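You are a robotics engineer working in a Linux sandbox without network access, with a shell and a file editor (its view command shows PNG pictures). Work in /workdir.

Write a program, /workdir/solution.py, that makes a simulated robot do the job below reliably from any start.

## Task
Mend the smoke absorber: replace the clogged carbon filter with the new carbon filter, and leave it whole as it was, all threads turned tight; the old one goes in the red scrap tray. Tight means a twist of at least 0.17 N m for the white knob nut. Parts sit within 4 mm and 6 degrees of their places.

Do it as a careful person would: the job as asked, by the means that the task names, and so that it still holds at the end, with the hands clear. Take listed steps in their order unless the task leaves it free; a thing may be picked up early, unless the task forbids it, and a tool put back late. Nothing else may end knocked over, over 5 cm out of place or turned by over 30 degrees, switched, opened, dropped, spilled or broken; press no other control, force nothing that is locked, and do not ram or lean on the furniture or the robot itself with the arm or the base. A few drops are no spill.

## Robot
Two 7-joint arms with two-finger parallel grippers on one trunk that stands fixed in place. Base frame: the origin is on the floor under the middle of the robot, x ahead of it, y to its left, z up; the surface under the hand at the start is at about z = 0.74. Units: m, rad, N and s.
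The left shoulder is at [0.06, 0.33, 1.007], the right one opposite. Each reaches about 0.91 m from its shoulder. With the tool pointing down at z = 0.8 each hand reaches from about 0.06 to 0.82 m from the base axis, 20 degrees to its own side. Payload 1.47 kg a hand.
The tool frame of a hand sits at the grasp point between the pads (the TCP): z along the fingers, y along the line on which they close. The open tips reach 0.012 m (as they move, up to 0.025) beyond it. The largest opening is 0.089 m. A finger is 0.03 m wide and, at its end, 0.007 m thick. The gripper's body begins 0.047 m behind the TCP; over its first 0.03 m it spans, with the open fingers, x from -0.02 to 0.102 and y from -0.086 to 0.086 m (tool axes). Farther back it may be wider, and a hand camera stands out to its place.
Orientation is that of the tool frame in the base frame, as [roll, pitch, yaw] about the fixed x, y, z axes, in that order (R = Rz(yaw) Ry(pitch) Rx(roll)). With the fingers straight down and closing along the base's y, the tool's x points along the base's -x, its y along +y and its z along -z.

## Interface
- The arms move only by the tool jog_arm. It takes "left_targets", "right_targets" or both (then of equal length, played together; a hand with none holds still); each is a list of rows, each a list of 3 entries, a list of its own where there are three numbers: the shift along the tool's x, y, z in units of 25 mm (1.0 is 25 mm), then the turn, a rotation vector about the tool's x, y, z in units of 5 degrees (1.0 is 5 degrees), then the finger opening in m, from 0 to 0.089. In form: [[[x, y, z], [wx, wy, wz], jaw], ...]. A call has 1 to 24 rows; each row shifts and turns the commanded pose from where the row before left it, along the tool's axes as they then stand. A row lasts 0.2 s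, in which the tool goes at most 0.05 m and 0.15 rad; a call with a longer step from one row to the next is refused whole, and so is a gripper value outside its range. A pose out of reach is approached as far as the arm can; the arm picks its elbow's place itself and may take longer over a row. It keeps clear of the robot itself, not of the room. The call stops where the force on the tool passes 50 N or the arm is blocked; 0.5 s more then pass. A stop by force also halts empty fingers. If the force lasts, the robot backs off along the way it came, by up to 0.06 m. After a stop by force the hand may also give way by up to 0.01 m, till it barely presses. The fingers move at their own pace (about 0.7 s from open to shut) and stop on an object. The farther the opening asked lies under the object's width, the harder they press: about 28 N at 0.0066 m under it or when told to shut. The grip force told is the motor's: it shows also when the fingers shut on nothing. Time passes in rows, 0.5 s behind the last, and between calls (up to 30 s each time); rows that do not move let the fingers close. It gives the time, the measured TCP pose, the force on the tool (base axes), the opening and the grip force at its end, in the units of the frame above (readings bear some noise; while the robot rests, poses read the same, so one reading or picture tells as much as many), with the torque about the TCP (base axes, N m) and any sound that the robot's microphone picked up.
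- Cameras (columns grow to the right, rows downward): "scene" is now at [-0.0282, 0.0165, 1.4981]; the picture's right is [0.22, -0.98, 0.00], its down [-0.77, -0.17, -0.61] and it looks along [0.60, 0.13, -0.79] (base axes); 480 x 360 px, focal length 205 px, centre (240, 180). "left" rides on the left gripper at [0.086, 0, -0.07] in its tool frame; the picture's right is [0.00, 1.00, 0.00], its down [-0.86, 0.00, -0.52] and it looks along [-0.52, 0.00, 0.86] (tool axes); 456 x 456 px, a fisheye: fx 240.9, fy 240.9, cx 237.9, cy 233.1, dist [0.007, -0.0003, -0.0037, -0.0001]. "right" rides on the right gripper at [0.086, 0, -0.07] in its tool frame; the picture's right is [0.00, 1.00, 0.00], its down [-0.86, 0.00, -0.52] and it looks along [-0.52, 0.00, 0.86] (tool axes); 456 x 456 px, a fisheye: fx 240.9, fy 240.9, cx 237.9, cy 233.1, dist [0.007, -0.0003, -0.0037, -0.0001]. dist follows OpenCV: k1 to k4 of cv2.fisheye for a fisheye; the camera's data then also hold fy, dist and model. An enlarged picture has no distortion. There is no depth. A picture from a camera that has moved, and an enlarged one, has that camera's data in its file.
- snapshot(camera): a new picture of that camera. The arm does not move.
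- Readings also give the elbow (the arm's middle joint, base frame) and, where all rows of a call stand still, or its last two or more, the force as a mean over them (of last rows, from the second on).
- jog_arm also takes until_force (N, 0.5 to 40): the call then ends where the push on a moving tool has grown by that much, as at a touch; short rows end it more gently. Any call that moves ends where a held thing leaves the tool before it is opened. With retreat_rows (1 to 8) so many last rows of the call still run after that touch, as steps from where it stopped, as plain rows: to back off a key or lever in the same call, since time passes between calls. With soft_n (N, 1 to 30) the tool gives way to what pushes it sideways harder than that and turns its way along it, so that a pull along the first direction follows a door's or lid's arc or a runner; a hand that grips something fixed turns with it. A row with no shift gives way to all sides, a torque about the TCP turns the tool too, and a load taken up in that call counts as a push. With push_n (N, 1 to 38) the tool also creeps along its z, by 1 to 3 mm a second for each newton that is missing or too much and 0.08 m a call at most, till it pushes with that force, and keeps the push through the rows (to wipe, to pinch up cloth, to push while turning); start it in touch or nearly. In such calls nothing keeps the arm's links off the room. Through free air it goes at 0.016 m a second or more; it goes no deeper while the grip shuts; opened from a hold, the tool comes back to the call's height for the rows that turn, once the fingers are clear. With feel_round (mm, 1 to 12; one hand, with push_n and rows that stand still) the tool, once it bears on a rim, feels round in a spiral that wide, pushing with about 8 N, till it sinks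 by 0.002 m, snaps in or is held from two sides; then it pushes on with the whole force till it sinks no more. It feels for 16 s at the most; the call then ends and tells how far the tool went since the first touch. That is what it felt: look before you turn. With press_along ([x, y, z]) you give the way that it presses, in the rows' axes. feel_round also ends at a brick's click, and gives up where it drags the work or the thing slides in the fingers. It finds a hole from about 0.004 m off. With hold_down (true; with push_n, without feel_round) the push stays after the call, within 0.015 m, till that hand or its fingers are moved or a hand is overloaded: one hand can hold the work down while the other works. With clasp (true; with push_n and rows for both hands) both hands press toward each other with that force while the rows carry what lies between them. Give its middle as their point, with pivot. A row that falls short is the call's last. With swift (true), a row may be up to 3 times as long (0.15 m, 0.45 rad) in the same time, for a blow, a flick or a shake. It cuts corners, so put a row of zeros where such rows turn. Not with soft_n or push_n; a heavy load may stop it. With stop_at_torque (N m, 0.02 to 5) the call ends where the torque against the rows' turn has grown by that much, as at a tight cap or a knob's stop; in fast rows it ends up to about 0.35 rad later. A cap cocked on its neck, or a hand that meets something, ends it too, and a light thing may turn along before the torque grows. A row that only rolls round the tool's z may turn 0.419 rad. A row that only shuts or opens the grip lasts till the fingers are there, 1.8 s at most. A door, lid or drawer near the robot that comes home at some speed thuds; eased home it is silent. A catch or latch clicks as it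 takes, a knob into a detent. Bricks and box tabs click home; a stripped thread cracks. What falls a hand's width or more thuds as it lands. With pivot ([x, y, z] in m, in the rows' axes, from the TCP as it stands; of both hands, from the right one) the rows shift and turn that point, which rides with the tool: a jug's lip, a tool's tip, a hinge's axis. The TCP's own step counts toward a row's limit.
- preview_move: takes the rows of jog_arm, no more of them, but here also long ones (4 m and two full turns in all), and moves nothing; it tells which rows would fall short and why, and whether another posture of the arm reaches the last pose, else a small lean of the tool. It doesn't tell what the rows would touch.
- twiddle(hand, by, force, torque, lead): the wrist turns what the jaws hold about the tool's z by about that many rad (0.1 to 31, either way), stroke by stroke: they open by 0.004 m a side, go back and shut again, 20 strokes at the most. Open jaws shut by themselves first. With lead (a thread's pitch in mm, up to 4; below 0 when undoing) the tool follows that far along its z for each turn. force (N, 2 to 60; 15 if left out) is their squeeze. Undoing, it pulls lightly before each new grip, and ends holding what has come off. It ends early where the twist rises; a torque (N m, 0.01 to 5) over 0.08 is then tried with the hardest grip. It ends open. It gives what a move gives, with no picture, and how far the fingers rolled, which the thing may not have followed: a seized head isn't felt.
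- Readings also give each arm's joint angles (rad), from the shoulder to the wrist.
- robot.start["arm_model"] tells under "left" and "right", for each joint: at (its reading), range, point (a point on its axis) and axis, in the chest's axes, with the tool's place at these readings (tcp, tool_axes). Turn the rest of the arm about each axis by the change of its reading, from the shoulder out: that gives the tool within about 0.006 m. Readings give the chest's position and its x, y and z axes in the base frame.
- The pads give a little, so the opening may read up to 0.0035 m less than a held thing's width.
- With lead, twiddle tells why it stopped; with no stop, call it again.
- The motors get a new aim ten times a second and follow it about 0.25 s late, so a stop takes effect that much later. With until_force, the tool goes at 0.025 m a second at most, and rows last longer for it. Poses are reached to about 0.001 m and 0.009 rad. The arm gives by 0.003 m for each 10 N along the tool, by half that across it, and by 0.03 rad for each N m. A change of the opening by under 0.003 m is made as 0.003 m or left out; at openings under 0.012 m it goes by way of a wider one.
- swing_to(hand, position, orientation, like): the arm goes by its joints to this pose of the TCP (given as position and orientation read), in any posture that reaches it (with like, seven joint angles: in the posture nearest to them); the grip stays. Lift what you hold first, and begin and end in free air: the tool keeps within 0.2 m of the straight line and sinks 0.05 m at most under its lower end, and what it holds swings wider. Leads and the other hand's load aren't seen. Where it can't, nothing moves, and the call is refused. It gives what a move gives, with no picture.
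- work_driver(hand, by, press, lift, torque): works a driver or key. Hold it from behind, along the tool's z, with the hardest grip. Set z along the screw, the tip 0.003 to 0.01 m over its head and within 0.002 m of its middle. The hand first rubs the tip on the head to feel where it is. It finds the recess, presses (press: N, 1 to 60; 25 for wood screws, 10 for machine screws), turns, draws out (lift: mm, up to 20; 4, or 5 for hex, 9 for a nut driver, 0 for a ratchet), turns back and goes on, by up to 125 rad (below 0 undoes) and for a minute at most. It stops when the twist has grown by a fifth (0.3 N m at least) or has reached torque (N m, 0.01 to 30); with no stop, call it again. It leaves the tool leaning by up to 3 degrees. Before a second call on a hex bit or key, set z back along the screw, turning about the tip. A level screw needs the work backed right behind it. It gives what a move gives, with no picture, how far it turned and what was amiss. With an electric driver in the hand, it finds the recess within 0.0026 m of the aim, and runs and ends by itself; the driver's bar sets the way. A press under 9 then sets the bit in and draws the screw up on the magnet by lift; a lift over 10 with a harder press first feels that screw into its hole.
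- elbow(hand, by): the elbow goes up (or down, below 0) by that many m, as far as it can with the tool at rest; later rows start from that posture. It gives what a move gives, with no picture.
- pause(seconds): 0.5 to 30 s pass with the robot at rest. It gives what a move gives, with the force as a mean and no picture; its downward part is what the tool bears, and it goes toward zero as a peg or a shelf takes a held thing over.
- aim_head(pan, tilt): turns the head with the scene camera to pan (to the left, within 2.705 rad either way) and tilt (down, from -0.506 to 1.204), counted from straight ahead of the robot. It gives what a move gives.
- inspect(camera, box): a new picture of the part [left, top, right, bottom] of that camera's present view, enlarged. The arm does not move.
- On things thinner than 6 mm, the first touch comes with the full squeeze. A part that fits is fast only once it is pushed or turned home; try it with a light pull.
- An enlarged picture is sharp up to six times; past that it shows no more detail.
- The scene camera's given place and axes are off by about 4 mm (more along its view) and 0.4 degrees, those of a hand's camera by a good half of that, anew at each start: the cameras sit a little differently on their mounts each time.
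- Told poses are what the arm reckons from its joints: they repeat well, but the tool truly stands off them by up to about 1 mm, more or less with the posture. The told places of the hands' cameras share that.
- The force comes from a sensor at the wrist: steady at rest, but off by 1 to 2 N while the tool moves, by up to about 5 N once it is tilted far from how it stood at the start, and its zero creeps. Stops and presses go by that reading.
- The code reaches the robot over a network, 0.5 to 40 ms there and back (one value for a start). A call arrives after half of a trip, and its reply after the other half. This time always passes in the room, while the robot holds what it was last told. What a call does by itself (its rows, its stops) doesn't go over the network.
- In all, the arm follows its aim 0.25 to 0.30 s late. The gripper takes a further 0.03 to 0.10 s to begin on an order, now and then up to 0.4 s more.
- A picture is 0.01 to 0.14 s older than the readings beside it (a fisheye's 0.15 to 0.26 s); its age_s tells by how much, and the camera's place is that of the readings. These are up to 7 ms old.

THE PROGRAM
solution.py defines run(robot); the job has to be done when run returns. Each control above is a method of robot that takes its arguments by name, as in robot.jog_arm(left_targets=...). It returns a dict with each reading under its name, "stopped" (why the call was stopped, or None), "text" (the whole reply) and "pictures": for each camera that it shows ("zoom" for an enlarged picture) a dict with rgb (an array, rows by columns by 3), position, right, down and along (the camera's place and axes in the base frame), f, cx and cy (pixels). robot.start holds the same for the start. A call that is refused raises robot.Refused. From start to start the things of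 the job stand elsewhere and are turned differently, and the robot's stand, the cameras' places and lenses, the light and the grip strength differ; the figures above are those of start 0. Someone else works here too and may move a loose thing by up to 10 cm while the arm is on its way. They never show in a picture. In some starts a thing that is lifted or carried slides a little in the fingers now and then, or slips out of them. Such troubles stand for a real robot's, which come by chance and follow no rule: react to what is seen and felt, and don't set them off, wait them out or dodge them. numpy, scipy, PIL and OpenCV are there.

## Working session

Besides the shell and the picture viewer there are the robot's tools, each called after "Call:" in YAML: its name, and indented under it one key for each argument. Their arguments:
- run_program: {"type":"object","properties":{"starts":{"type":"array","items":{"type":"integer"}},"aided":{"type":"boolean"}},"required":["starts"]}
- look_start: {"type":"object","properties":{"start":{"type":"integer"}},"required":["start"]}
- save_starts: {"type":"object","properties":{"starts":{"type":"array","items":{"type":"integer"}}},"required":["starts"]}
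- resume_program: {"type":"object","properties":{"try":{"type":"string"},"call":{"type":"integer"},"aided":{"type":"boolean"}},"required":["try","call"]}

Start 0 reads:
time_s: 0.0
left_position: [0.3717, 0.2759, 1.1091]
left_orientation: [-3.141, 0.0, -3.141]
left_force: [0.0, 0.0, 0.0]
left_ft_torque: [0.0, 0.0, 0.0]
left_finger_gap: 0.0888
left_gripper_force: 0.1
left_joint angles: [1.019, -0.675, -0.553, 2.11, -0.335, 1.627, -2.59]
left_elbow: [0.0058, 0.4711, 1.2638]
right_position: [0.5888, -0.0831, 1.048]
right_orientation: [3.14, 0.002, -3.14]
right_force: [0.0, 0.0, 0.0]
right_ft_torque: [0.0, 0.0, 0.0]
right_finger_gap: 0.0888
right_gripper_force: 0.0
right_joint angles: [0.222, 0.393, 0.288, 1.312, -0.11, 1.45, -2.641]
right_elbow: [0.2113, -0.281, 1.259]
chest position: [0.0002, -0.0001, 1.0068]
chest axes: [[1.0, 0.0, 0.0], [0.0, 1.0, 0.0], [0.0, 0.0, 1.0]]
head pan, tilt: [0.22, 0.913]
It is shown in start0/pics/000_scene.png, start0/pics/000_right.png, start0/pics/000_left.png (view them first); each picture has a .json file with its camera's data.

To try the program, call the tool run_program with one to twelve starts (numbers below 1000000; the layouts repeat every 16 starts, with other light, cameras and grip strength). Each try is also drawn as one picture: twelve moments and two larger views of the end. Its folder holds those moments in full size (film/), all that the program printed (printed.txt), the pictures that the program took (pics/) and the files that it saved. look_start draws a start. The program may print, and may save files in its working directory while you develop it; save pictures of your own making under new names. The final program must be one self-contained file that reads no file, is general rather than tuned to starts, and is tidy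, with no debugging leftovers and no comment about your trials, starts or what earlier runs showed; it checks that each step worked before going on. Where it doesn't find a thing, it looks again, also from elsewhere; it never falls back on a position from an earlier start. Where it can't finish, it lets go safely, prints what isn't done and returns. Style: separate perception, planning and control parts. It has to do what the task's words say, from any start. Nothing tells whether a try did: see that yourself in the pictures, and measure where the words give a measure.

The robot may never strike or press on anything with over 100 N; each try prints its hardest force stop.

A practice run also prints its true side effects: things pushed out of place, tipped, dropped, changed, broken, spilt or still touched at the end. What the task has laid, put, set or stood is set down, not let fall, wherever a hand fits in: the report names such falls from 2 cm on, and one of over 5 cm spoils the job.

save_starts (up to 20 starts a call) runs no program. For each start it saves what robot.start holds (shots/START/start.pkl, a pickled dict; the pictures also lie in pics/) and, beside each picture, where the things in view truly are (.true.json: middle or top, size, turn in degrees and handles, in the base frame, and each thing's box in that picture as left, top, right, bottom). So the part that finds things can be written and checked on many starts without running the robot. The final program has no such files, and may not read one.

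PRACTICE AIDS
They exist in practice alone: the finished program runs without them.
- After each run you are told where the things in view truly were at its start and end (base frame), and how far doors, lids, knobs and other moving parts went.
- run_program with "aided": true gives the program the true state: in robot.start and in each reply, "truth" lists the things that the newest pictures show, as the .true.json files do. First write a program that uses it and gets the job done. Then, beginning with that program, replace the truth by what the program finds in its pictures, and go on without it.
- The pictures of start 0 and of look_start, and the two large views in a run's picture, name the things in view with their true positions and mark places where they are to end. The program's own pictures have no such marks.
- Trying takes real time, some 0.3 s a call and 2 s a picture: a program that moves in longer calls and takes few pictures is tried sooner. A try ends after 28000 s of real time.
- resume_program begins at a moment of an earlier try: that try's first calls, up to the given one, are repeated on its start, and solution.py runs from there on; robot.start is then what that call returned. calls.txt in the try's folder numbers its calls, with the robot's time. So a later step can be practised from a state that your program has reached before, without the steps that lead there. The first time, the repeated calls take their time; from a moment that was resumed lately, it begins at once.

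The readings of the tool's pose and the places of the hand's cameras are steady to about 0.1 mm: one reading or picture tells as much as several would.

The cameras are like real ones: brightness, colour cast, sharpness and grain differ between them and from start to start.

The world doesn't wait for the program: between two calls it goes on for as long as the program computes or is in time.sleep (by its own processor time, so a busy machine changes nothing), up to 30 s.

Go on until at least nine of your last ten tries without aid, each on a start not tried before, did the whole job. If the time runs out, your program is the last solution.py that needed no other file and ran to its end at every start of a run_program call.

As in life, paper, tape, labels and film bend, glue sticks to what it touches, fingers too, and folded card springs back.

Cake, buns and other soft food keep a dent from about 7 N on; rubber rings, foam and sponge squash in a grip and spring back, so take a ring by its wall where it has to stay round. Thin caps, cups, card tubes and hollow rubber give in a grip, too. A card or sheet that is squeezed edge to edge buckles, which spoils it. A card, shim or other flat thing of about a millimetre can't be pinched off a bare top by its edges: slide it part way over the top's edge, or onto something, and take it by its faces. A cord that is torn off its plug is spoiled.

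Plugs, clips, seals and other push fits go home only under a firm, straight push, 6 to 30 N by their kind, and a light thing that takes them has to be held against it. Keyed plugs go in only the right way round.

```bash
cd /workdir; ls -laR . | head -50; cat start0/pics/*.json; nproc; free -g; python3 -c "import cv2, scipy, numpy; print(cv2.__version__, scipy.__version__, numpy.__version__)"; pip list 2>/dev/null
```

```text
.:
total 16
drwxr-xr-x  4 agent agent 4096 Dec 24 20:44 .
drwxr-xr-x 22 root  root  4096 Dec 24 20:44 ..
drwxr-xr-x  2 agent agent 4096 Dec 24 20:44 pics
drwxr-xr-x  3 agent agent 4096 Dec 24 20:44 start0

./pics:
total 8
drwxr-xr-x 2 agent agent 4096 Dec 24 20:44 .
drwxr-xr-x 4 agent agent 4096 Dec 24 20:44 ..

./start0:
total 12
drwxr-xr-x 3 agent agent 4096 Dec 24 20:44 .
drwxr-xr-x 4 agent agent 4096 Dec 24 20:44 ..
drwxr-xr-x 2 agent agent 4096 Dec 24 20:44 pics

./start0/pics:
total 812
drwxr-xr-x 2 agent agent   4096 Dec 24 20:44 .
drwxr-xr-x 3 agent agent   4096 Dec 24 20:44 ..
-rw-r--r-- 1 agent agent    274 Jan  1  1970 000_left.json
-rw-r--r-- 1 agent agent 304183 Jan  1  1970 000_left.png
-rw-r--r-- 1 agent agent    270 Jan  1  1970 000_right.json
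-rw-r--r-- 1 agent agent 249474 Jan  1  1970 000_right.png
-rw-r--r-- 1 agent agent    199 Jan  1  1970 000_scene.json
-rw-r--r-- 1 agent agent 252099 Jan  1  1970 000_scene.png
{"position": [0.2857, 0.2761, 1.1793], "right": [0.0013, 1.0, -0.0009], "down": [0.8557, -0.0006, 0.5176], "along": [0.5176, -0.0014, -0.8557], "f": 240.9, "cx": 237.9, "cy": 233.1, "fy": 240.9, "dist": [0.007, -0.0003, -0.0037, -0.0001], "model": "fisheye", "age_s": 0.248}{"position": [0.5028, -0.0835, 1.1178], "right": [0.0, 1.0, 0.0007], "down": [0.8546, -0.0003, 0.5193], "along": [0.5193, 0.0005, -0.8546], "f": 240.9, "cx": 237.9, "cy": 233.1, "fy": 240.9, "dist": [0.007, -0.0003, -0.0037, -0.0001], "model": "fisheye", "age_s": 0.181}{"position": [-0.0282, 0.0165, 1.4981], "right": [0.2182, -0.9759, 0.0], "down": [-0.7719, -0.1726, -0.6119], "along": [0.5971, 0.1335, -0.7909], "f": 205.0, "cx": 240.0, "cy": 180.0, "age_s": 0.049}2
               total        used        free      shared  buff/cache   available
Mem:               3           0           3           0           0           3
Swap:              0           0           0
4.12.0 1.16.1 2.3.5
```

View /workdir/start0/pics/000_scene.png

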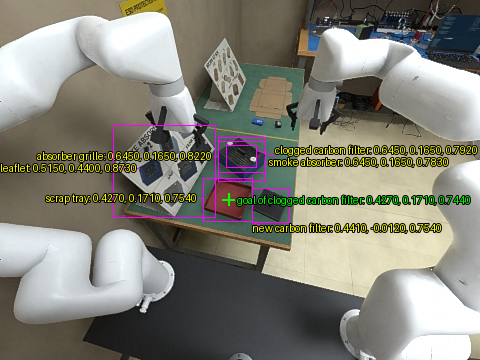

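View /workdir/start0/pics/000_right.png

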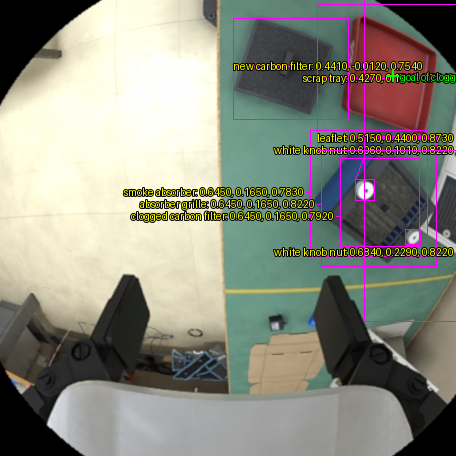

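View /workdir/start0/pics/000_left.png

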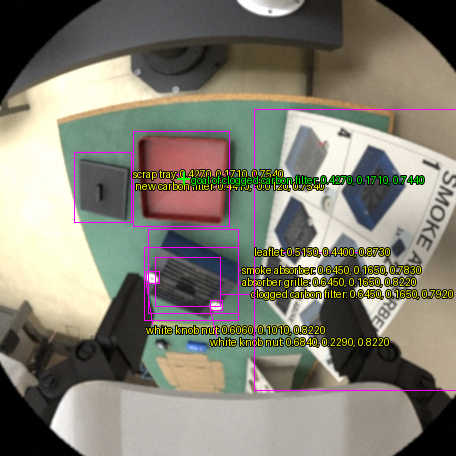

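Call:
save_starts:
  starts: [0,1,2,3,4,5,6,7,8,9,10,11,12,13,14,15]

```text
shots/0: start.pkl, pics/000_scene.true.json, pics/000_right.true.json, pics/000_left.true.json
shots/1: start.pkl, pics/000_scene.true.json, pics/000_right.true.json, pics/000_left.true.json
shots/2: start.pkl, pics/000_scene.true.json, pics/000_right.true.json, pics/000_left.true.json
shots/3: start.pkl, pics/000_scene.true.json, pics/000_right.true.json, pics/000_left.true.json
shots/4: start.pkl, pics/000_scene.true.json, pics/000_right.true.json, pics/000_left.true.json
shots/5: start.pkl, pics/000_scene.true.json, pics/000_right.true.json, pics/000_left.true.json
shots/6: start.pkl, pics/000_scene.true.json, pics/000_right.true.json, pics/000_left.true.json
shots/7: start.pkl, pics/000_scene.true.json, pics/000_right.true.json, pics/000_left.true.json
shots/8: start.pkl, pics/000_scene.true.json, pics/000_right.true.json, pics/000_left.true.json
shots/9: start.pkl, pics/000_scene.true.json, pics/000_right.true.json, pics/000_left.true.json
shots/10: start.pkl, pics/000_scene.true.json, pics/000_right.true.json, pics/000_left.true.json
shots/11: start.pkl, pics/000_scene.true.json, pics/000_right.true.json, pics/000_left.true.json
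shots/12: start.pkl, pics/000_scene.true.json, pics/000_right.true.json, pics/000_left.true.json
shots/13: start.pkl, pics/000_scene.true.json, pics/000_right.true.json, pics/000_left.true.json
shots/14: start.pkl, pics/000_scene.true.json, pics/000_right.true.json, pics/000_left.true.json
shots/15: start.pkl, pics/000_scene.true.json, pics/000_right.true.json, pics/000_left.true.json
```

```bash
cd /workdir; ls -R shots | head -40; cat shots/0/pics/*.true.json
```

```text
shots:
0
1
10
11
12
13
14
15
2
3
4
5
6
7
8
9

shots/0:
pics
start.pkl

shots/0/pics:
000_left.json
000_left.png
000_left.true.json
000_right.json
000_right.png
000_right.true.json
000_scene.json
000_scene.png
000_scene.true.json

shots/1:
pics
start.pkl

shots/1/pics:
000_left.json
000_left.png
{"time_s": 0.0, "things": [{"name": "smoke absorber", "centre": [0.645, 0.165, 0.783], "size": [0.174, 0.142, 0.085], "yaw": 59.0, "tilt": 0, "foot_top_z": [0.74, 0.825], "box": [148, 229, 238, 313]}, {"name": "new carbon filter", "centre": [0.441, -0.012, 0.754], "size": [0.12, 0.12, 0.029], "yaw": 164.0, "tilt": 0, "foot_top_z": [0.74, 0.769], "box": [74, 152, 131, 222]}, {"name": "absorber grille", "centre": [0.645, 0.165, 0.822], "size": [0.174, 0.142, 0.024], "yaw": 59.0, "tilt": 0, "foot_top_z": [0.81, 0.834], "box": [144, 247, 238, 320]}, {"name": "white knob nut", "centre": [0.606, 0.101, 0.822], "size": [0.025, 0.025, 0.015], "yaw": 59.0, "tilt": 0, "foot_top_z": [0.815, 0.83], "box": [146, 271, 159, 283]}, {"name": "white knob nut", "centre": [0.684, 0.229, 0.822], "size": [0.025, 0.025, 0.015], "yaw": 59.0, "tilt": 0, "foot_top_z": [0.815, 0.83], "box": [210, 300, 222, 310]}, {"name": "clogged carbon filter", "centre": [0.645, 0.165, 0.792], "size": [0.12, 0.12, 0.029], "yaw": 59.0, "tilt": 0, "foot_top_z":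 [0.778, 0.807], "box": [155, 257, 220, 306]}, {"name": "red scrap tray", "top": [0.427, 0.171, 0.744], "size": [0.156, 0.156], "yaw": -5.0}, {"name": "leaflet", "centre": [0.515, 0.44, 0.873], "size": [0.42, 0.193, 0.265], "yaw": -6.0, "tilt": 0, "foot_top_z": [0.74, 1.005], "box": [254, 109, 464, 390]}, {"name": "scrap tray", "centre": [0.427, 0.171, 0.754], "size": [0.165, 0.165, 0.028], "yaw": -5.0, "tilt": 0, "foot_top_z": [0.74, 0.768], "box": [133, 131, 229, 226]}]}{"time_s": 0.0, "things": [{"name": "smoke absorber", "centre": [0.645, 0.165, 0.783], "size": [0.174, 0.142, 0.085], "yaw": 59.0, "tilt": 0, "foot_top_z": [0.74, 0.825], "box": [310, 130, 427, 256]}, {"name": "new carbon filter", "centre": [0.441, -0.012, 0.754], "size": [0.12, 0.12, 0.029], "yaw": 164.0, "tilt": 0, "foot_top_z": [0.74, 0.769], "box": [233, 18, 348, 119]}, {"name": "absorber grille", "centre": [0.645, 0.165, 0.822], "size": [0.174, 0.142, 0.024], "yaw": 59.0, "tilt": 0, "foot_top_z": [0.81, 0.834], "box": [321, 136, 436, 266]}, {"name": "white knob nut", "centre": [0.606, 0.101, 0.822], "size": [0.025, 0.025, 0.015], "yaw": 59.0, "tilt": 0, "foot_top_z": [0.815, 0.83], "box": [355, 179, 374, 200]}, {"name": "white knob nut", "centre": [0.684, 0.229, 0.822], "size": [0.025, 0.025, 0.015], "yaw": 59.0, "tilt": 0, "foot_top_z": [0.815, 0.83], "box": [405, 229, 420, 244]}, {"name": "clogged carbon filter", "centre": [0.645, 0.165, 0.792], "size": [0.12, 0.12, 0.029], "yaw": 59.0, "tilt": 0, "foot_top_z": [0.778, 0.807], "box": [340, 158, 419, 246]}, {"name": "red scrap tray", "top": [0.427, 0.171, 0.744], "size": [0.156, 0.156], "yaw": -5.0}, {"name": "leaflet", "centre": [0.515, 0.44, 0.873], "size": [0.42, 0.193, 0.265], "yaw": -6.0, "tilt": 0, "foot_top_z": [0.74, 1.005], "box": [364, -1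, 507, 321]}, {"name": "scrap tray", "centre": [0.427, 0.171, 0.754], "size": [0.165, 0.165, 0.028], "yaw": -5.0, "tilt": 0, "foot_top_z": [0.74, 0.768], "box": [317, 4, 467, 150]}]}{"time_s": 0.0, "things": [{"name": "smoke absorber", "centre": [0.645, 0.165, 0.783], "size": [0.174, 0.142, 0.085], "yaw": 59.0, "tilt": 0, "foot_top_z": [0.74, 0.825], "box": [218, 141, 265, 181]}, {"name": "new carbon filter", "centre": [0.441, -0.012, 0.754], "size": [0.12, 0.12, 0.029], "yaw": 164.0, "tilt": 0, "foot_top_z": [0.74, 0.769], "box": [252, 188, 289, 222]}, {"name": "absorber grille", "centre": [0.645, 0.165, 0.822], "size": [0.174, 0.142, 0.024], "yaw": 59.0, "tilt": 0, "foot_top_z": [0.81, 0.834], "box": [218, 137, 265, 172]}, {"name": "white knob nut", "centre": [0.606, 0.101, 0.822], "size": [0.025, 0.025, 0.015], "yaw": 59.0, "tilt": 0, "foot_top_z": [0.815, 0.83]}, {"name": "white knob nut", "centre": [0.684, 0.229, 0.822], "size": [0.025, 0.025, 0.015], "yaw": 59.0, "tilt": 0, "foot_top_z": [0.815, 0.83]}, {"name": "clogged carbon filter", "centre": [0.645, 0.165, 0.792], "size": [0.12, 0.12, 0.029], "yaw": 59.0, "tilt": 0, "foot_top_z": [0.778, 0.807], "box": [226, 145, 256, 167]}, {"name": "red scrap tray", "top": [0.427, 0.171, 0.744], "size": [0.156, 0.156], "yaw": -5.0}, {"name": "leaflet", "centre": [0.515, 0.44, 0.873], "size": [0.42, 0.193, 0.265], "yaw": -6.0, "tilt": 0, "foot_top_z": [0.74, 1.005], "box": [113, 125, 215, 217]}, {"name": "scrap tray", "centre": [0.427, 0.171, 0.754], "size": [0.165, 0.165, 0.028], "yaw": -5.0, "tilt": 0, "foot_top_z": [0.74, 0.768], "box": [203, 178, 252, 221]}]}
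```

```bash
cd /workdir; cat > summ.py <<'E'
import json,pickle,numpy as np
from PIL import Image
for s in range(16):
    st=pickle.load(open(f'shots/{s}/start.pkl','rb'))
    T={}
    for c in ['scene','left','right']:
        for t in json.load(open(f'shots/{s}/pics/000_{c}.true.json'))['things']:
            T[(t['name'],tuple(t.get('centre',t.get('top'))))]=t
    print('---',s,st['left_position'],st['left_orientation'],st['right_position'],st['right_orientation'],st['head pan, tilt'], st['chest position'])
    for k,t in T.items(): print('   ',t['name'],k[1],t['size'],t['yaw'],t.get('foot_top_z'),t.get('handles',''))
st=pickle.load(open(f'shots/0/start.pkl','rb'))
for k,v in st.items():
    if k!='pictures': print(k,':',v)
for c in ['scene','left','right']:
    ims=[Image.open(f'shots/{s}/pics/000_{c}.png') for s in range(16)]
    w,h=ims[0].size
    M=Image.new('RGB',(4*w,4*h))
    for i,im in enumerate(ims): M.paste(im,((i%4)*w,(i//4)*h))
    M.save(f'm_{c}.png')
E
python3 summ.py
```

```text
--- 0 [0.3717, 0.2759, 1.1091] [-3.141, 0.0, -3.141] [0.5888, -0.0831, 1.048] [3.14, 0.002, -3.14] [0.22, 0.913] [0.0002, -0.0001, 1.0068]
    smoke absorber (0.645, 0.165, 0.783) [0.174, 0.142, 0.085] 59.0 [0.74, 0.825] 
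    new carbon filter (0.441, -0.012, 0.754) [0.12, 0.12, 0.029] 164.0 [0.74, 0.769] 
    absorber grille (0.645, 0.165, 0.822) [0.174, 0.142, 0.024] 59.0 [0.81, 0.834] 
    white knob nut (0.606, 0.101, 0.822) [0.025, 0.025, 0.015] 59.0 [0.815, 0.83] 
    white knob nut (0.684, 0.229, 0.822) [0.025, 0.025, 0.015] 59.0 [0.815, 0.83] 
    clogged carbon filter (0.645, 0.165, 0.792) [0.12, 0.12, 0.029] 59.0 [0.778, 0.807] 
    red scrap tray (0.427, 0.171, 0.744) [0.156, 0.156] -5.0 None 
    leaflet (0.515, 0.44, 0.873) [0.42, 0.193, 0.265] -6.0 [0.74, 1.005] 
    scrap tray (0.427, 0.171, 0.754) [0.165, 0.165, 0.028] -5.0 [0.74, 0.768] 
--- 1 [0.3762, 0.1095, 1.0801] [-3.14, 0.0, -3.14] [0.4103, -0.2147, 1.0683] [3.141, 0.0, 3.14] [-0.054, 0.927] [-0.0, -0.0001, 1.0071]
    smoke absorber (0.684, -0.016, 0.783) [0.174, 0.142, 0.085] 35.0 [0.74, 0.825] 
    new carbon filter (0.446, -0.105, 0.754) [0.12, 0.12, 0.029] 12.0 [0.74, 0.769] 
    absorber grille (0.684, -0.016, 0.822) [0.174, 0.142, 0.024] 35.0 [0.81, 0.834] 
    white knob nut (0.623, -0.059, 0.822) [0.025, 0.025, 0.015] 35.0 [0.815, 0.83] 
    white knob nut (0.746, 0.027, 0.822) [0.025, 0.025, 0.015] 35.0 [0.815, 0.83] 
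    clogged carbon filter (0.684, -0.016, 0.792) [0.12, 0.12, 0.029] 35.0 [0.778, 0.807] 
    red scrap tray (0.4, 0.085, 0.744) [0.156, 0.156] 0.0 None 
    scrap tray (0.4, 0.085, 0.754) [0.165, 0.165, 0.028] 0.0 [0.74, 0.768] 
    leaflet (0.647, 0.345, 0.873) [0.42, 0.193, 0.265] 3.0 [0.74, 1.005] 
--- 2 [0.4186, 0.1972, 1.0886] [-3.142, 0.0, -3.141] [0.3623, -0.1487, 1.0951] [-3.141, 0.0, -3.142] [0.087, 0.855] [0.0, -0.0002, 1.0069]
    smoke absorber (0.696, -0.044, 0.783) [0.174, 0.142, 0.085] -53.0 [0.74, 0.825] 
    new carbon filter (0.438, -0.094, 0.754) [0.12, 0.12, 0.029] -102.0 [0.74, 0.769] 
    absorber grille (0.696, -0.044, 0.822) [0.174, 0.142, 0.024] -53.0 [0.81, 0.834] 
    white knob nut (0.651, 0.016, 0.822) [0.025, 0.025, 0.015] -53.0 [0.815, 0.83] 
    white knob nut (0.742, -0.104, 0.822) [0.025, 0.025, 0.015] -53.0 [0.815, 0.83] 
    clogged carbon filter (0.696, -0.044, 0.792) [0.12, 0.12, 0.029] -53.0 [0.778, 0.807] 
    red scrap tray (0.45, 0.085, 0.744) [0.156, 0.156] 0.0 None 
    leaflet (0.622, 0.32, 0.873) [0.42, 0.193, 0.265] 1.0 [0.74, 1.005] 
    scrap tray (0.45, 0.085, 0.754) [0.165, 0.165, 0.028] 0.0 [0.74, 0.768] 
--- 3 [0.4034, 0.2269, 1.0748] [3.14, 0.0, 3.142] [0.3783, -0.1008, 1.0894] [3.142, 0.0, 3.14] [-0.021, 0.894] [-0.0002, 0.0001, 1.0071]
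    smoke absorber (0.671, 0.12, 0.783) [0.174, 0.142, 0.085] 0.0 [0.74, 0.825] 
    new carbon filter (0.454, -0.064, 0.754) [0.12, 0.12, 0.029] 132.0 [0.74, 0.769] 
    absorber grille (0.671, 0.12, 0.822) [0.174, 0.142, 0.024] 0.0 [0.81, 0.834] 
    white knob nut (0.596, 0.12, 0.822) [0.025, 0.025, 0.015] 0.0 [0.815, 0.83] 
    white knob nut (0.746, 0.12, 0.822) [0.025, 0.025, 0.015] 0.0 [0.815, 0.83] 
    clogged carbon filter (0.671, 0.12, 0.792) [0.12, 0.12, 0.029] 0.0 [0.778, 0.807] 
    red scrap tray (0.679, -0.088, 0.744) [0.156, 0.156] 109.0 None 
    leaflet (0.683, 0.325, 0.873) [0.42, 0.193, 0.265] 5.0 [0.74, 1.005] 
--- 4 [0.479, 0.2355, 1.0] [3.141, 0.0, 3.14] [0.4201, -0.1946, 1.018] [-3.142, 0.002, -3.142] [-0.026, 0.895] [0.0, -0.0001, 1.0069]
    smoke absorber (0.698, 0.046, 0.783) [0.174, 0.142, 0.085] 52.0 [0.74, 0.825] 
    new carbon filter (0.489, -0.107, 0.754) [0.12, 0.12, 0.029] -23.0 [0.74, 0.769] 
    absorber grille (0.698, 0.046, 0.822) [0.174, 0.142, 0.024] 52.0 [0.81, 0.834] 
    white knob nut (0.651, -0.013, 0.822) [0.025, 0.025, 0.015] 52.0 [0.815, 0.83] 
    white knob nut (0.745, 0.104, 0.822) [0.025, 0.025, 0.015] 52.0 [0.815, 0.83] 
    clogged carbon filter (0.698, 0.046, 0.792) [0.12, 0.12, 0.029] 52.0 [0.778, 0.807] 
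    red scrap tray (0.45, 0.085, 0.744) [0.156, 0.156] 0.0 None 
    leaflet (0.675, 0.324, 0.873) [0.42, 0.193, 0.265] 10.0 [0.74, 1.005] 
    scrap tray (0.45, 0.085, 0.754) [0.165, 0.165, 0.028] 0.0 [0.74, 0.768] 
--- 5 [0.4278, 0.1779, 1.081] [3.14, 0.002, -3.136] [0.361, -0.1511, 1.1009] [3.141, -0.002, -3.14] [-0.01, 0.883] [-0.0, -0.0, 1.0069]
    smoke absorber (0.681, -0.047, 0.783) [0.174, 0.142, 0.085] -16.0 [0.74, 0.825] 
    new carbon filter (0.45, -0.099, 0.754) [0.12, 0.12, 0.029] 69.0 [0.74, 0.769] 
    absorber grille (0.681, -0.047, 0.822) [0.174, 0.142, 0.024] -16.0 [0.81, 0.834] 
    white knob nut (0.608, -0.026, 0.822) [0.025, 0.025, 0.015] -16.0 [0.815, 0.83] 
    white knob nut (0.753, -0.067, 0.822) [0.025, 0.025, 0.015] -16.0 [0.815, 0.83] 
    clogged carbon filter (0.681, -0.047, 0.792) [0.12, 0.12, 0.029] -16.0 [0.778, 0.807] 
    red scrap tray (0.45, 0.085, 0.744) [0.156, 0.156] 0.0 None 
    scrap tray (0.45, 0.085, 0.754) [0.165, 0.165, 0.028] 0.0 [0.74, 0.768] 
    leaflet (0.717, 0.32, 0.873) [0.42, 0.193, 0.265] 6.0 [0.74, 1.005] 
--- 6 [0.557, 0.32, 1.0287] [-3.14, 0.0, 3.138] [0.4222, -0.1893, 1.0377] [3.141, 0.0, -3.142] [0.134, 0.934] [0.0002, -0.0001, 1.007]
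    smoke absorber (0.669, 0.042, 0.783) [0.174, 0.142, 0.085] 30.0 [0.74, 0.825] 
    new carbon filter (0.403, -0.105, 0.754) [0.12, 0.12, 0.029] 113.0 [0.74, 0.769] 
    absorber grille (0.669, 0.042, 0.822) [0.174, 0.142, 0.024] 30.0 [0.81, 0.834] 
    white knob nut (0.604, 0.004, 0.822) [0.025, 0.025, 0.015] 30.0 [0.815, 0.83] 
    white knob nut (0.734, 0.08, 0.822) [0.025, 0.025, 0.015] 30.0 [0.815, 0.83] 
    clogged carbon filter (0.669, 0.042, 0.792) [0.12, 0.12, 0.029] 30.0 [0.778, 0.807] 
    red scrap tray (0.4, 0.085, 0.744) [0.156, 0.156] 0.0 None 
    leaflet (0.557, 0.344, 0.873) [0.42, 0.193, 0.265] 5.0 [0.74, 1.005] 
    scrap tray (0.4, 0.085, 0.754) [0.165, 0.165, 0.028] 0.0 [0.74, 0.768] 
--- 7 [0.3925, 0.2457, 1.0871] [-3.141, 0.0, 3.14] [0.4303, -0.1702, 1.0424] [-3.142, 0.0, 3.141] [0.117, 0.925] [-0.0, 0.0001, 1.007]
    smoke absorber (0.669, 0.074, 0.783) [0.174, 0.142, 0.085] 26.0 [0.74, 0.825] 
    new carbon filter (0.407, -0.11, 0.754) [0.12, 0.12, 0.029] 10.0 [0.74, 0.769] 
    absorber grille (0.669, 0.074, 0.822) [0.174, 0.142, 0.024] 26.0 [0.81, 0.834] 
    white knob nut (0.601, 0.042, 0.822) [0.025, 0.025, 0.015] 26.0 [0.815, 0.83] 
    white knob nut (0.736, 0.107, 0.822) [0.025, 0.025, 0.015] 26.0 [0.815, 0.83] 
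    clogged carbon filter (0.669, 0.074, 0.792) [0.12, 0.12, 0.029] 26.0 [0.778, 0.807] 
    red scrap tray (0.4, 0.085, 0.744) [0.156, 0.156] 0.0 None 
    leaflet (0.564, 0.347, 0.873) [0.42, 0.193, 0.265] -2.0 [0.74, 1.005] 
    scrap tray (0.4, 0.085, 0.754) [0.165, 0.165, 0.028] 0.0 [0.74, 0.768] 
--- 8 [0.4387, 0.1475, 1.0523] [-3.142, 0.0, 3.141] [0.3571, -0.1602, 1.1005] [-3.14, -0.002, -3.141] [0.093, 0.831] [-0.0001, -0.0001, 1.0071]
    smoke absorber (0.702, -0.13, 0.783) [0.174, 0.142, 0.085] -68.0 [0.74, 0.825] 
    new carbon filter (0.579, 0.229, 0.754) [0.12, 0.12, 0.029] -83.0 [0.74, 0.769] 
    absorber grille (0.702, -0.13, 0.822) [0.174, 0.142, 0.024] -68.0 [0.81, 0.834] 
    white knob nut (0.675, -0.06, 0.822) [0.025, 0.025, 0.015] -68.0 [0.815, 0.83] 
    white knob nut (0.73, -0.199, 0.822) [0.025, 0.025, 0.015] -68.0 [0.815, 0.83] 
    clogged carbon filter (0.702, -0.13, 0.792) [0.12, 0.12, 0.029] -68.0 [0.778, 0.807] 
    red scrap tray (0.781, 0.124, 0.744) [0.156, 0.156] -150.0 None 
--- 9 [0.354, 0.1672, 1.1085] [-3.141, 0.0, -3.141] [0.3808, -0.0916, 1.1064] [-3.142, 0.0, -3.141] [-0.014, 0.909] [0.0001, -0.0001, 1.0071]
    smoke absorber (0.682, 0.062, 0.783) [0.174, 0.142, 0.085] -5.0 [0.74, 0.825] 
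    new carbon filter (0.486, -0.11, 0.754) [0.12, 0.12, 0.029] 170.0 [0.74, 0.769] 
    absorber grille (0.682, 0.062, 0.822) [0.174, 0.142, 0.024] -5.0 [0.81, 0.834] 
    white knob nut (0.607, 0.068, 0.822) [0.025, 0.025, 0.015] -5.0 [0.815, 0.83] 
    white knob nut (0.756, 0.055, 0.822) [0.025, 0.025, 0.015] -5.0 [0.815, 0.83] 
    clogged carbon filter (0.682, 0.062, 0.792) [0.12, 0.12, 0.029] -5.0 [0.778, 0.807] 
    red scrap tray (0.4, 0.085, 0.744) [0.156, 0.156] 0.0 None 
    scrap tray (0.4, 0.085, 0.754) [0.165, 0.165, 0.028] 0.0 [0.74, 0.768] 
    leaflet (0.625, 0.364, 0.873) [0.42, 0.193, 0.265] 1.0 [0.74, 1.005] 
--- 10 [0.4162, 0.2025, 1.051] [-3.14, 0.0, -3.141] [0.4021, -0.2279, 1.033] [3.135, -0.002, 3.142] [0.283, 0.93] [0.0, 0.0001, 1.0071]
    smoke absorber (0.679, -0.048, 0.783) [0.174, 0.142, 0.085] -19.0 [0.74, 0.825] 
    new carbon filter (0.674, 0.138, 0.754) [0.12, 0.12, 0.029] 4.0 [0.74, 0.769] 
    absorber grille (0.679, -0.048, 0.822) [0.174, 0.142, 0.024] -19.0 [0.81, 0.834] 
    white knob nut (0.608, -0.024, 0.822) [0.025, 0.025, 0.015] -19.0 [0.815, 0.83] 
    white knob nut (0.75, -0.072, 0.822) [0.025, 0.025, 0.015] -19.0 [0.815, 0.83] 
    clogged carbon filter (0.679, -0.048, 0.792) [0.12, 0.12, 0.029] -19.0 [0.778, 0.807] 
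    red scrap tray (0.372, -0.07, 0.744) [0.156, 0.156] 87.0 None 
    leaflet (0.595, 0.349, 0.873) [0.42, 0.193, 0.265] 6.0 [0.74, 1.005] 
    scrap tray (0.372, -0.07, 0.754) [0.165, 0.165, 0.028] 87.0 [0.74, 0.768] 
--- 11 [0.3953, 0.2394, 1.0918] [3.14, 0.0, 3.138] [0.4371, -0.1526, 1.0116] [3.141, 0.002, -3.141] [0.017, 0.911] [-0.0001, 0.0002, 1.0069]
    smoke absorber (0.681, 0.117, 0.783) [0.174, 0.142, 0.085] -31.0 [0.74, 0.825] 
    new carbon filter (0.431, -0.092, 0.754) [0.12, 0.12, 0.029] -15.0 [0.74, 0.769] 
    absorber grille (0.681, 0.117, 0.822) [0.174, 0.142, 0.024] -31.0 [0.81, 0.834] 
    white knob nut (0.617, 0.155, 0.822) [0.025, 0.025, 0.015] -31.0 [0.815, 0.83] 
    white knob nut (0.745, 0.078, 0.822) [0.025, 0.025, 0.015] -31.0 [0.815, 0.83] 
    clogged carbon filter (0.681, 0.117, 0.792) [0.12, 0.12, 0.029] -31.0 [0.778, 0.807] 
    red scrap tray (0.4, 0.085, 0.744) [0.156, 0.156] 0.0 None 
    leaflet (0.523, 0.34, 0.873) [0.42, 0.193, 0.265] 0.0 [0.74, 1.005] 
    scrap tray (0.4, 0.085, 0.754) [0.165, 0.165, 0.028] 0.0 [0.74, 0.768] 
--- 12 [0.3956, 0.2407, 1.1076] [-3.137, -0.004, 3.14] [0.3788, -0.0991, 1.1093] [-3.142, 0.0, 3.142] [0.047, 0.927] [0.0001, 0.0, 1.007]
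    smoke absorber (0.633, 0.123, 0.783) [0.174, 0.142, 0.085] 4.0 [0.74, 0.825] 
    new carbon filter (0.621, -0.118, 0.754) [0.12, 0.12, 0.029] -77.0 [0.74, 0.769] 
    absorber grille (0.633, 0.123, 0.822) [0.174, 0.142, 0.024] 4.0 [0.81, 0.834] 
    white knob nut (0.558, 0.118, 0.822) [0.025, 0.025, 0.015] 4.0 [0.815, 0.83] 
    white knob nut (0.708, 0.128, 0.822) [0.025, 0.025, 0.015] 4.0 [0.815, 0.83] 
    clogged carbon filter (0.633, 0.123, 0.792) [0.12, 0.12, 0.029] 4.0 [0.778, 0.807] 
    red scrap tray (0.4, 0.085, 0.744) [0.156, 0.156] 0.0 None 
    scrap tray (0.4, 0.085, 0.754) [0.165, 0.165, 0.028] 0.0 [0.74, 0.768] 
    leaflet (0.671, 0.327, 0.873) [0.42, 0.193, 0.265] 4.0 [0.74, 1.005] 
--- 13 [0.4163, 0.2021, 1.0367] [3.142, 0.0, 3.142] [0.3678, -0.1345, 1.0842] [3.141, 0.0, 3.142] [-0.054, 0.916] [-0.0, 0.0, 1.0069]
    smoke absorber (0.692, 0.005, 0.783) [0.174, 0.142, 0.085] -23.0 [0.74, 0.825] 
    new carbon filter (0.452, -0.103, 0.754) [0.12, 0.12, 0.029] 121.0 [0.74, 0.769] 
    absorber grille (0.692, 0.005, 0.822) [0.174, 0.142, 0.024] -23.0 [0.81, 0.834] 
    white knob nut (0.622, 0.034, 0.822) [0.025, 0.025, 0.015] -23.0 [0.815, 0.83] 
    white knob nut (0.761, -0.024, 0.822) [0.025, 0.025, 0.015] -23.0 [0.815, 0.83] 
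    clogged carbon filter (0.692, 0.005, 0.792) [0.12, 0.12, 0.029] -23.0 [0.778, 0.807] 
    red scrap tray (0.4, 0.085, 0.744) [0.156, 0.156] 0.0 None 
    scrap tray (0.4, 0.085, 0.754) [0.165, 0.165, 0.028] 0.0 [0.74, 0.768] 
    leaflet (0.607, 0.339, 0.873) [0.42, 0.193, 0.265] 8.0 [0.74, 1.005] 
--- 14 [0.3617, 0.1505, 1.1079] [-3.141, 0.0, 3.142] [0.3733, -0.119, 1.093] [-3.14, 0.002, -3.141] [0.105, 0.923] [-0.0001, 0.0002, 1.0071]
    smoke absorber (0.694, 0.04, 0.783) [0.174, 0.142, 0.085] 32.0 [0.74, 0.825] 
    new carbon filter (0.43, -0.125, 0.754) [0.12, 0.12, 0.029] 173.0 [0.74, 0.769] 
    absorber grille (0.694, 0.04, 0.822) [0.174, 0.142, 0.024] 32.0 [0.81, 0.834] 
    white knob nut (0.631, 0.0, 0.822) [0.025, 0.025, 0.015] 32.0 [0.815, 0.83] 
    white knob nut (0.758, 0.079, 0.822) [0.025, 0.025, 0.015] 32.0 [0.815, 0.83] 
    clogged carbon filter (0.694, 0.04, 0.792) [0.12, 0.12, 0.029] 32.0 [0.778, 0.807] 
    red scrap tray (0.451, 0.072, 0.744) [0.156, 0.156] 2.0 None 
    scrap tray (0.451, 0.072, 0.754) [0.165, 0.165, 0.028] 2.0 [0.74, 0.768] 
    leaflet (0.618, 0.334, 0.873) [0.42, 0.193, 0.265] -9.0 [0.74, 1.005] 
--- 15 [0.428, 0.3194, 1.0422] [-3.14, 0.0, -3.141] [0.3842, -0.0736, 1.0561] [3.14, 0.002, -3.14] [0.002, 0.923] [0.0, 0.0, 1.0071]
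    smoke absorber (0.651, 0.161, 0.783) [0.174, 0.142, 0.085] 3.0 [0.74, 0.825] 
    new carbon filter (0.696, -0.064, 0.754) [0.12, 0.12, 0.029] -89.0 [0.74, 0.769] 
    absorber grille (0.651, 0.161, 0.822) [0.174, 0.142, 0.024] 3.0 [0.81, 0.834] 
    white knob nut (0.576, 0.156, 0.822) [0.025, 0.025, 0.015] 3.0 [0.815, 0.83] 
    white knob nut (0.726, 0.165, 0.822) [0.025, 0.025, 0.015] 3.0 [0.815, 0.83] 
    clogged carbon filter (0.651, 0.161, 0.792) [0.12, 0.12, 0.029] 3.0 [0.778, 0.807] 
    red scrap tray (0.434, -0.001, 0.744) [0.156, 0.156] 16.0 None 
    leaflet (0.65, 0.371, 0.873) [0.42, 0.193, 0.265] 1.0 [0.74, 1.005] 
    scrap tray (0.434, -0.001, 0.754) [0.165, 0.165, 0.028] 16.0 [0.74, 0.768] 
stopped : None
text : time_s: 0.0
left_position: [0.3717, 0.2759, 1.1091]
left_orientation: [-3.141, 0.0, -3.141]
left_force: [0.0, 0.0, 0.0]
left_ft_torque: [0.0, 0.0, 0.0]
left_finger_gap: 0.0888
left_gripper_force: 0.1
left_joint angles: [1.019, -0.675, -0.553, 2.11, -0.335, 1.627, -2.59]
left_elbow: [0.0058, 0.4711, 1.2638]
right_position: [0.5888, -0.0831, 1.048]
right_orientation: [3.14, 0.002, -3.14]
right_force: [0.0, 0.0, 0.0]
right_ft_torque: [0.0, 0.0, 0.0]
right_finger_gap: 0.0888
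right_gripper_force: 0.0
right_joint angles: [0.222, 0.393, 0.288, 1.312, -0.11, 1.45, -2.641]
right_elbow: [0.2113, -0.281, 1.259]
chest position: [0.0002, -0.0001, 1.0068]
chest axes: [[1.0, 0.0, 0.0], [0.0, 1.0, 0.0], [0.0, 0.0, 1.0]]
head pan, tilt: [0.22, 0.913]
time_s : 0.0
left_position : [0.3717, 0.2759, 1.1091]
left_orientation : [-3.141, 0.0, -3.141]
left_force : [0.0, 0.0, 0.0]
left_ft_torque : [0.0, 0.0, 0.0]
left_finger_gap : 0.0888
left_gripper_force : 0.1
left_joint angles : [1.019, -0.675, -0.553, 2.11, -0.335, 1.627, -2.59]
left_elbow : [0.0058, 0.4711, 1.2638]
right_position : [0.5888, -0.0831, 1.048]
right_orientation : [3.14, 0.002, -3.14]
right_force : [0.0, 0.0, 0.0]
right_ft_torque : [0.0, 0.0, 0.0]
right_finger_gap : 0.0888
right_gripper_force : 0.0
right_joint angles : [0.222, 0.393, 0.288, 1.312, -0.11, 1.45, -2.641]
right_elbow : [0.2113, -0.281, 1.259]
chest position : [0.0002, -0.0001, 1.0068]
chest axes : [[1.0, 0.0, 0.0], [0.0, 1.0, 0.0], [0.0, 0.0, 1.0]]
head pan, tilt : [0.22, 0.913]
arm_model : {'left': {'at': [1.0191, -0.67579, -0.55275, 2.10993, -0.3351, 1.62752, -2.59059], 'range': [[-3.05433, 3.05433], [-2.02458, 2.05949], [-3.05433, 3.05433], [-0.05236, 3.15905], [-3.05433, 3.05433], [-1.65806, 3.10669], [-3.05433, 3.05433]], 'point': [[0.06, 0.33, 0.0], [0.06, 0.33, 0.0], [-0.0361, 0.4861, 0.2286], [0.0057, 0.4709, 0.2565], [0.3069, 0.3158, 0.3489], [0.3069, 0.3158, 0.3489], [0.3716, 0.276, 0.2519]], 'axis': [[0.0, 0.0, -1.0], [0.8516, 0.5242, 0.0], [0.3279, -0.5327, -0.7802], [0.51, 0.795, -0.3285], [-0.8508, 0.5225, -0.0564], [0.5234, 0.8521, -0.0001], [0.0003, 0.0, 1.0]], 'slides': [False, False, False, False, False, False, False], 'tcp': [0.3716, 0.276, 0.1021], 'tool_axes': [[-1.0, -0.0002, 0.0003], [-0.0002, 1.0, 0.0], [-0.0003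, 0.0, -1.0]]}, 'right': {'at': [0.22131, 0.392, 0.2885, 1.31266, -0.10926, 1.45002, -2.64086], 'range': [[-3.05433, 3.05433], [-2.02458, 2.05949], [-3.05433, 3.05433], [-0.05236, 3.15905], [-3.05433, 3.05433], [-1.65806, 3.10669], [-3.05433, 3.05433]], 'point': [[0.06, -0.33, 0.0], [0.06, -0.33, 0.0], [0.1692, -0.3054, 0.2708], [0.2113, -0.2807, 0.2515], [0.5215, -0.1201, 0.2875], [0.5215, -0.1201, 0.2875], [0.5883, -0.0834, 0.1907]], 'axis': [[0.0, 0.0, 1.0], [-0.2194, 0.9756, 0.0], [0.3728, 0.0838, 0.9241], [-0.4669, 0.8776, 0.1087], [0.8705, 0.4778, -0.1182], [-0.4811, 0.8767, 0.0004], [0.0018, 0.0015, -1.0]], 'slides': [False, False, False, False, False, False, False], 'tcp': [0.5886, -0.0832, 0.0409], 'tool_axes': [[-1.0, -0.0012, -0.0018], [-0.0012, 1.0, 0.0015], [0.0018, 0.0015, -1.0]]}}
```

View /workdir/m_scene.png

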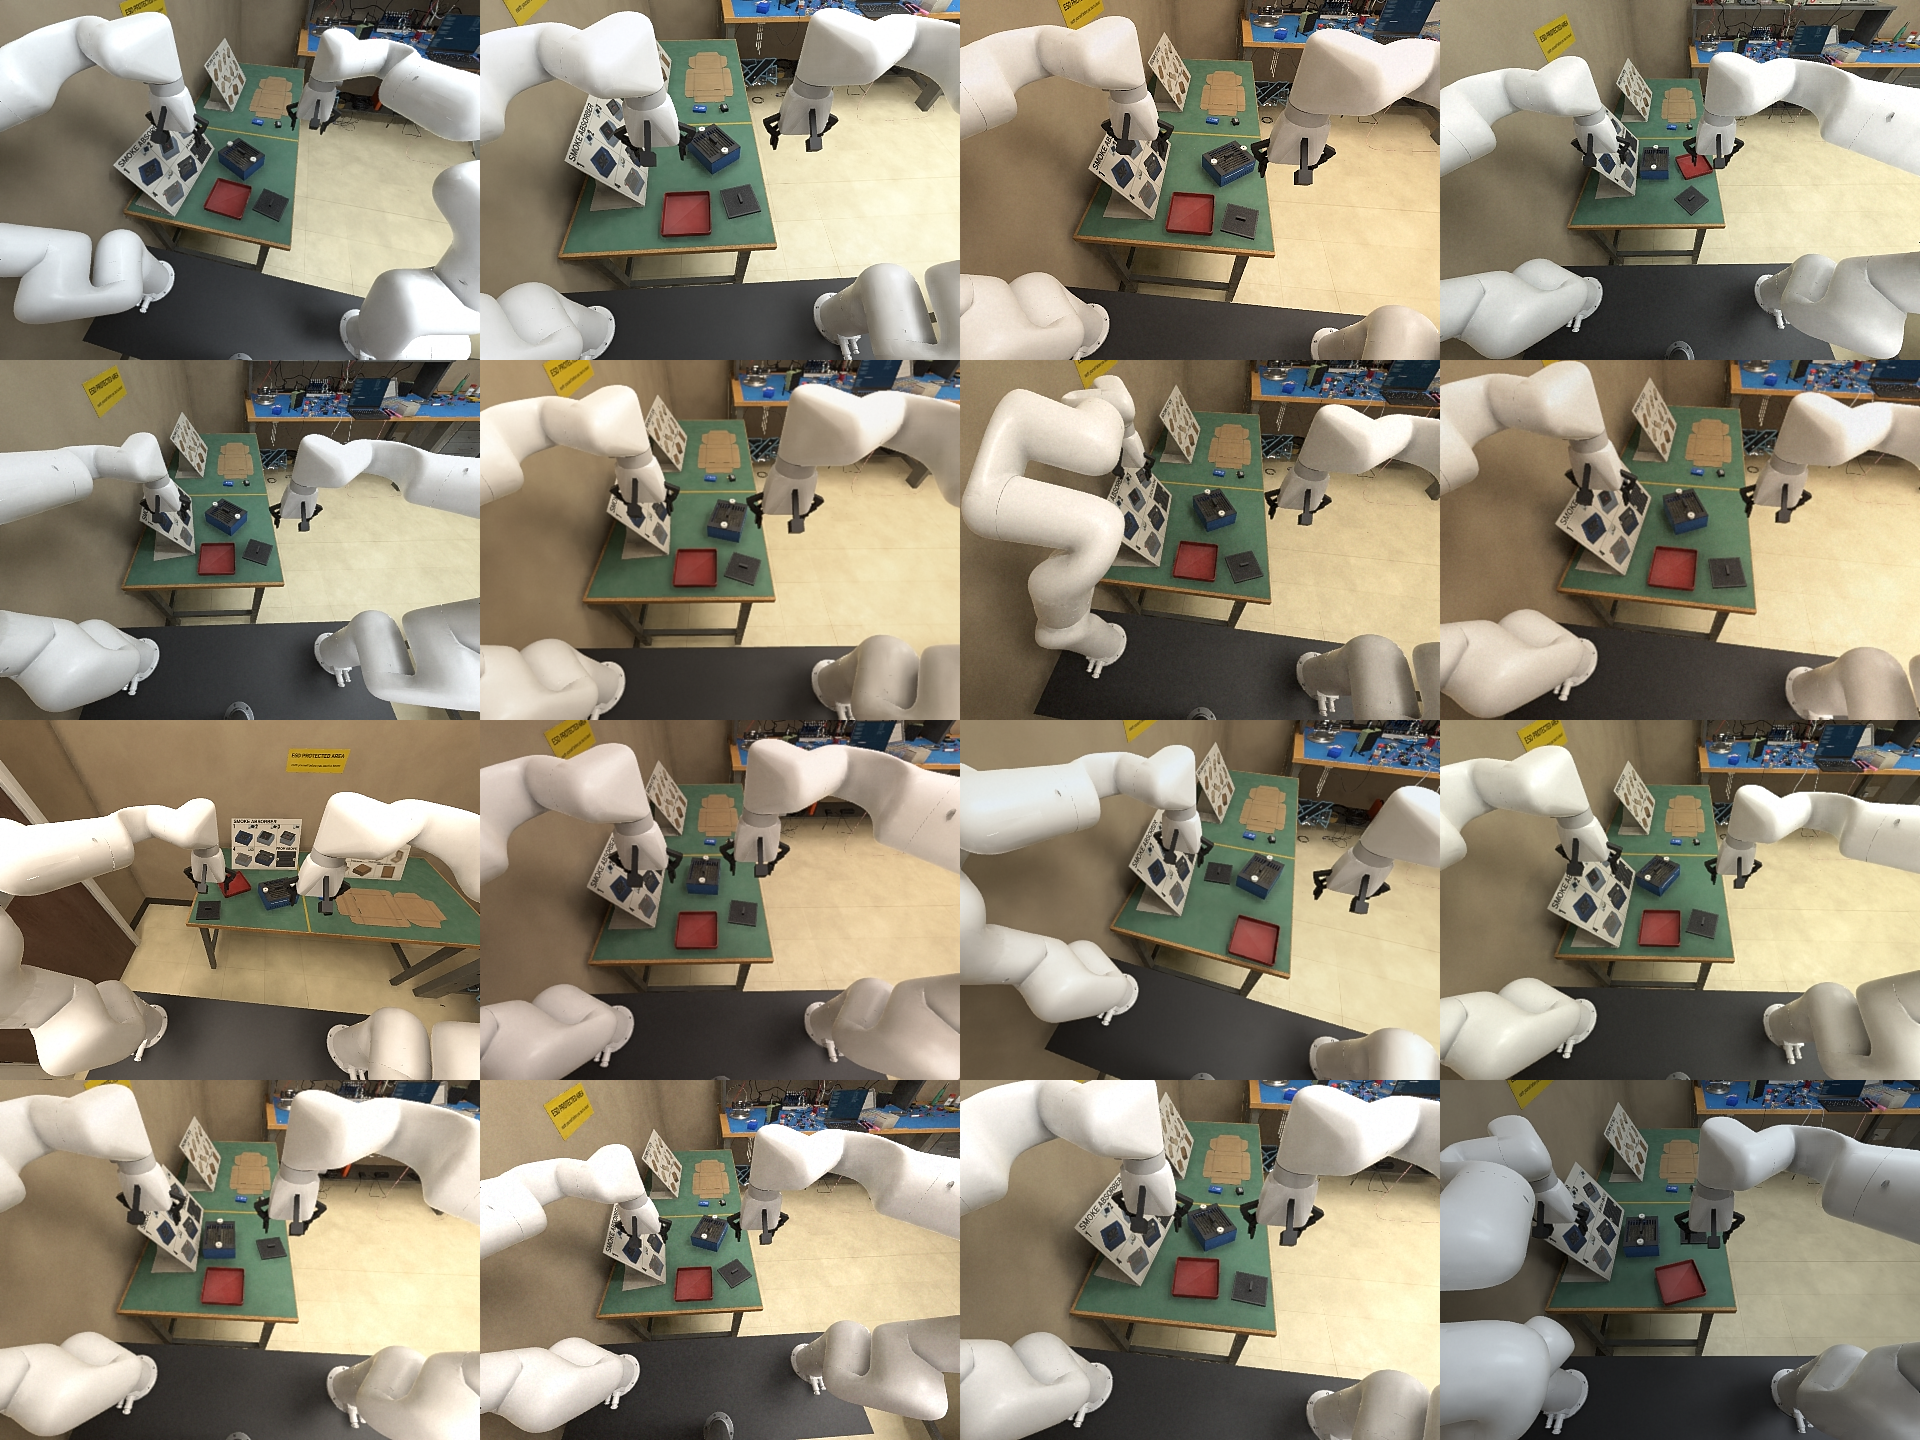

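```bash
cd /workdir; cat > solution.py <<'E'
import numpy as np
from scipy.spatial.transform import Rotation as Rot
def pose(r,h):
    return np.array(r[h+'_position']), Rot.from_euler('xyz',r[h+'_orientation']).as_matrix()
def Rdown(yaw):
    return Rot.from_euler('z',yaw).as_matrix()@np.diag([-1.,1,-1])
def move(robot,r,h,p,R,jaw=0.089):
    p0,R0=pose(r,h)
    rv=Rot.from_matrix(R0.T@R).as_rotvec()
    n=int(max(np.linalg.norm(p-p0)/0.04,np.linalg.norm(rv)/0.13))+1
    rows=[];Rc=R0
    for i in range(n):
        rows.append([list(Rc.T@(p-p0)/n/0.025),list(np.degrees(rv/n)/5),jaw])
        Rc=Rc@Rot.from_rotvec(rv/n).as_matrix()
    for i in range(0,n,24):
        r=robot.jog_arm(**{h+'_targets':rows[i:i+24]})
    return r
def run(robot):
    r=robot.start
    T={t['name']:t for t in r['truth']['things']} if isinstance(r['truth'],dict) else {t['name']:t for t in r['truth']}
    print(r['truth'])
    z=robot.inspect(camera='scene',box=[225,90,310,155])
    print(z['text'])
    print({k:(v if k!='rgb' else v.shape) for k,v in z['pictures']['zoom'].items()})
    a=np.array(T['smoke absorber']['centre'])
    r=move(robot,r,'right',np.array([a[0],a[1],0.92]),Rdown(0))
    print(r['text'])
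    print(r['pictures'].keys())
    z=robot.snapshot(camera='right')
    z=robot.inspect(camera='right',box=[100,50,380,330])
    print(z['text'])
    print({k:(v if k!='rgb' else v.shape) for k,v in z['pictures']['zoom'].items()})
    z=robot.inspect(camera='right',box=[160,130,320,290])
    a=np.array(T['new carbon filter']['centre'])
    r=move(robot,r,'right',np.array([0.5,-0.2,1.0]),Rdown(0))
    r=move(robot,r,'left',np.array([a[0],a[1],0.85]),Rdown(0))
    z=robot.inspect(camera='left',box=[100,50,380,330])
E
```

```text
(no output)
```

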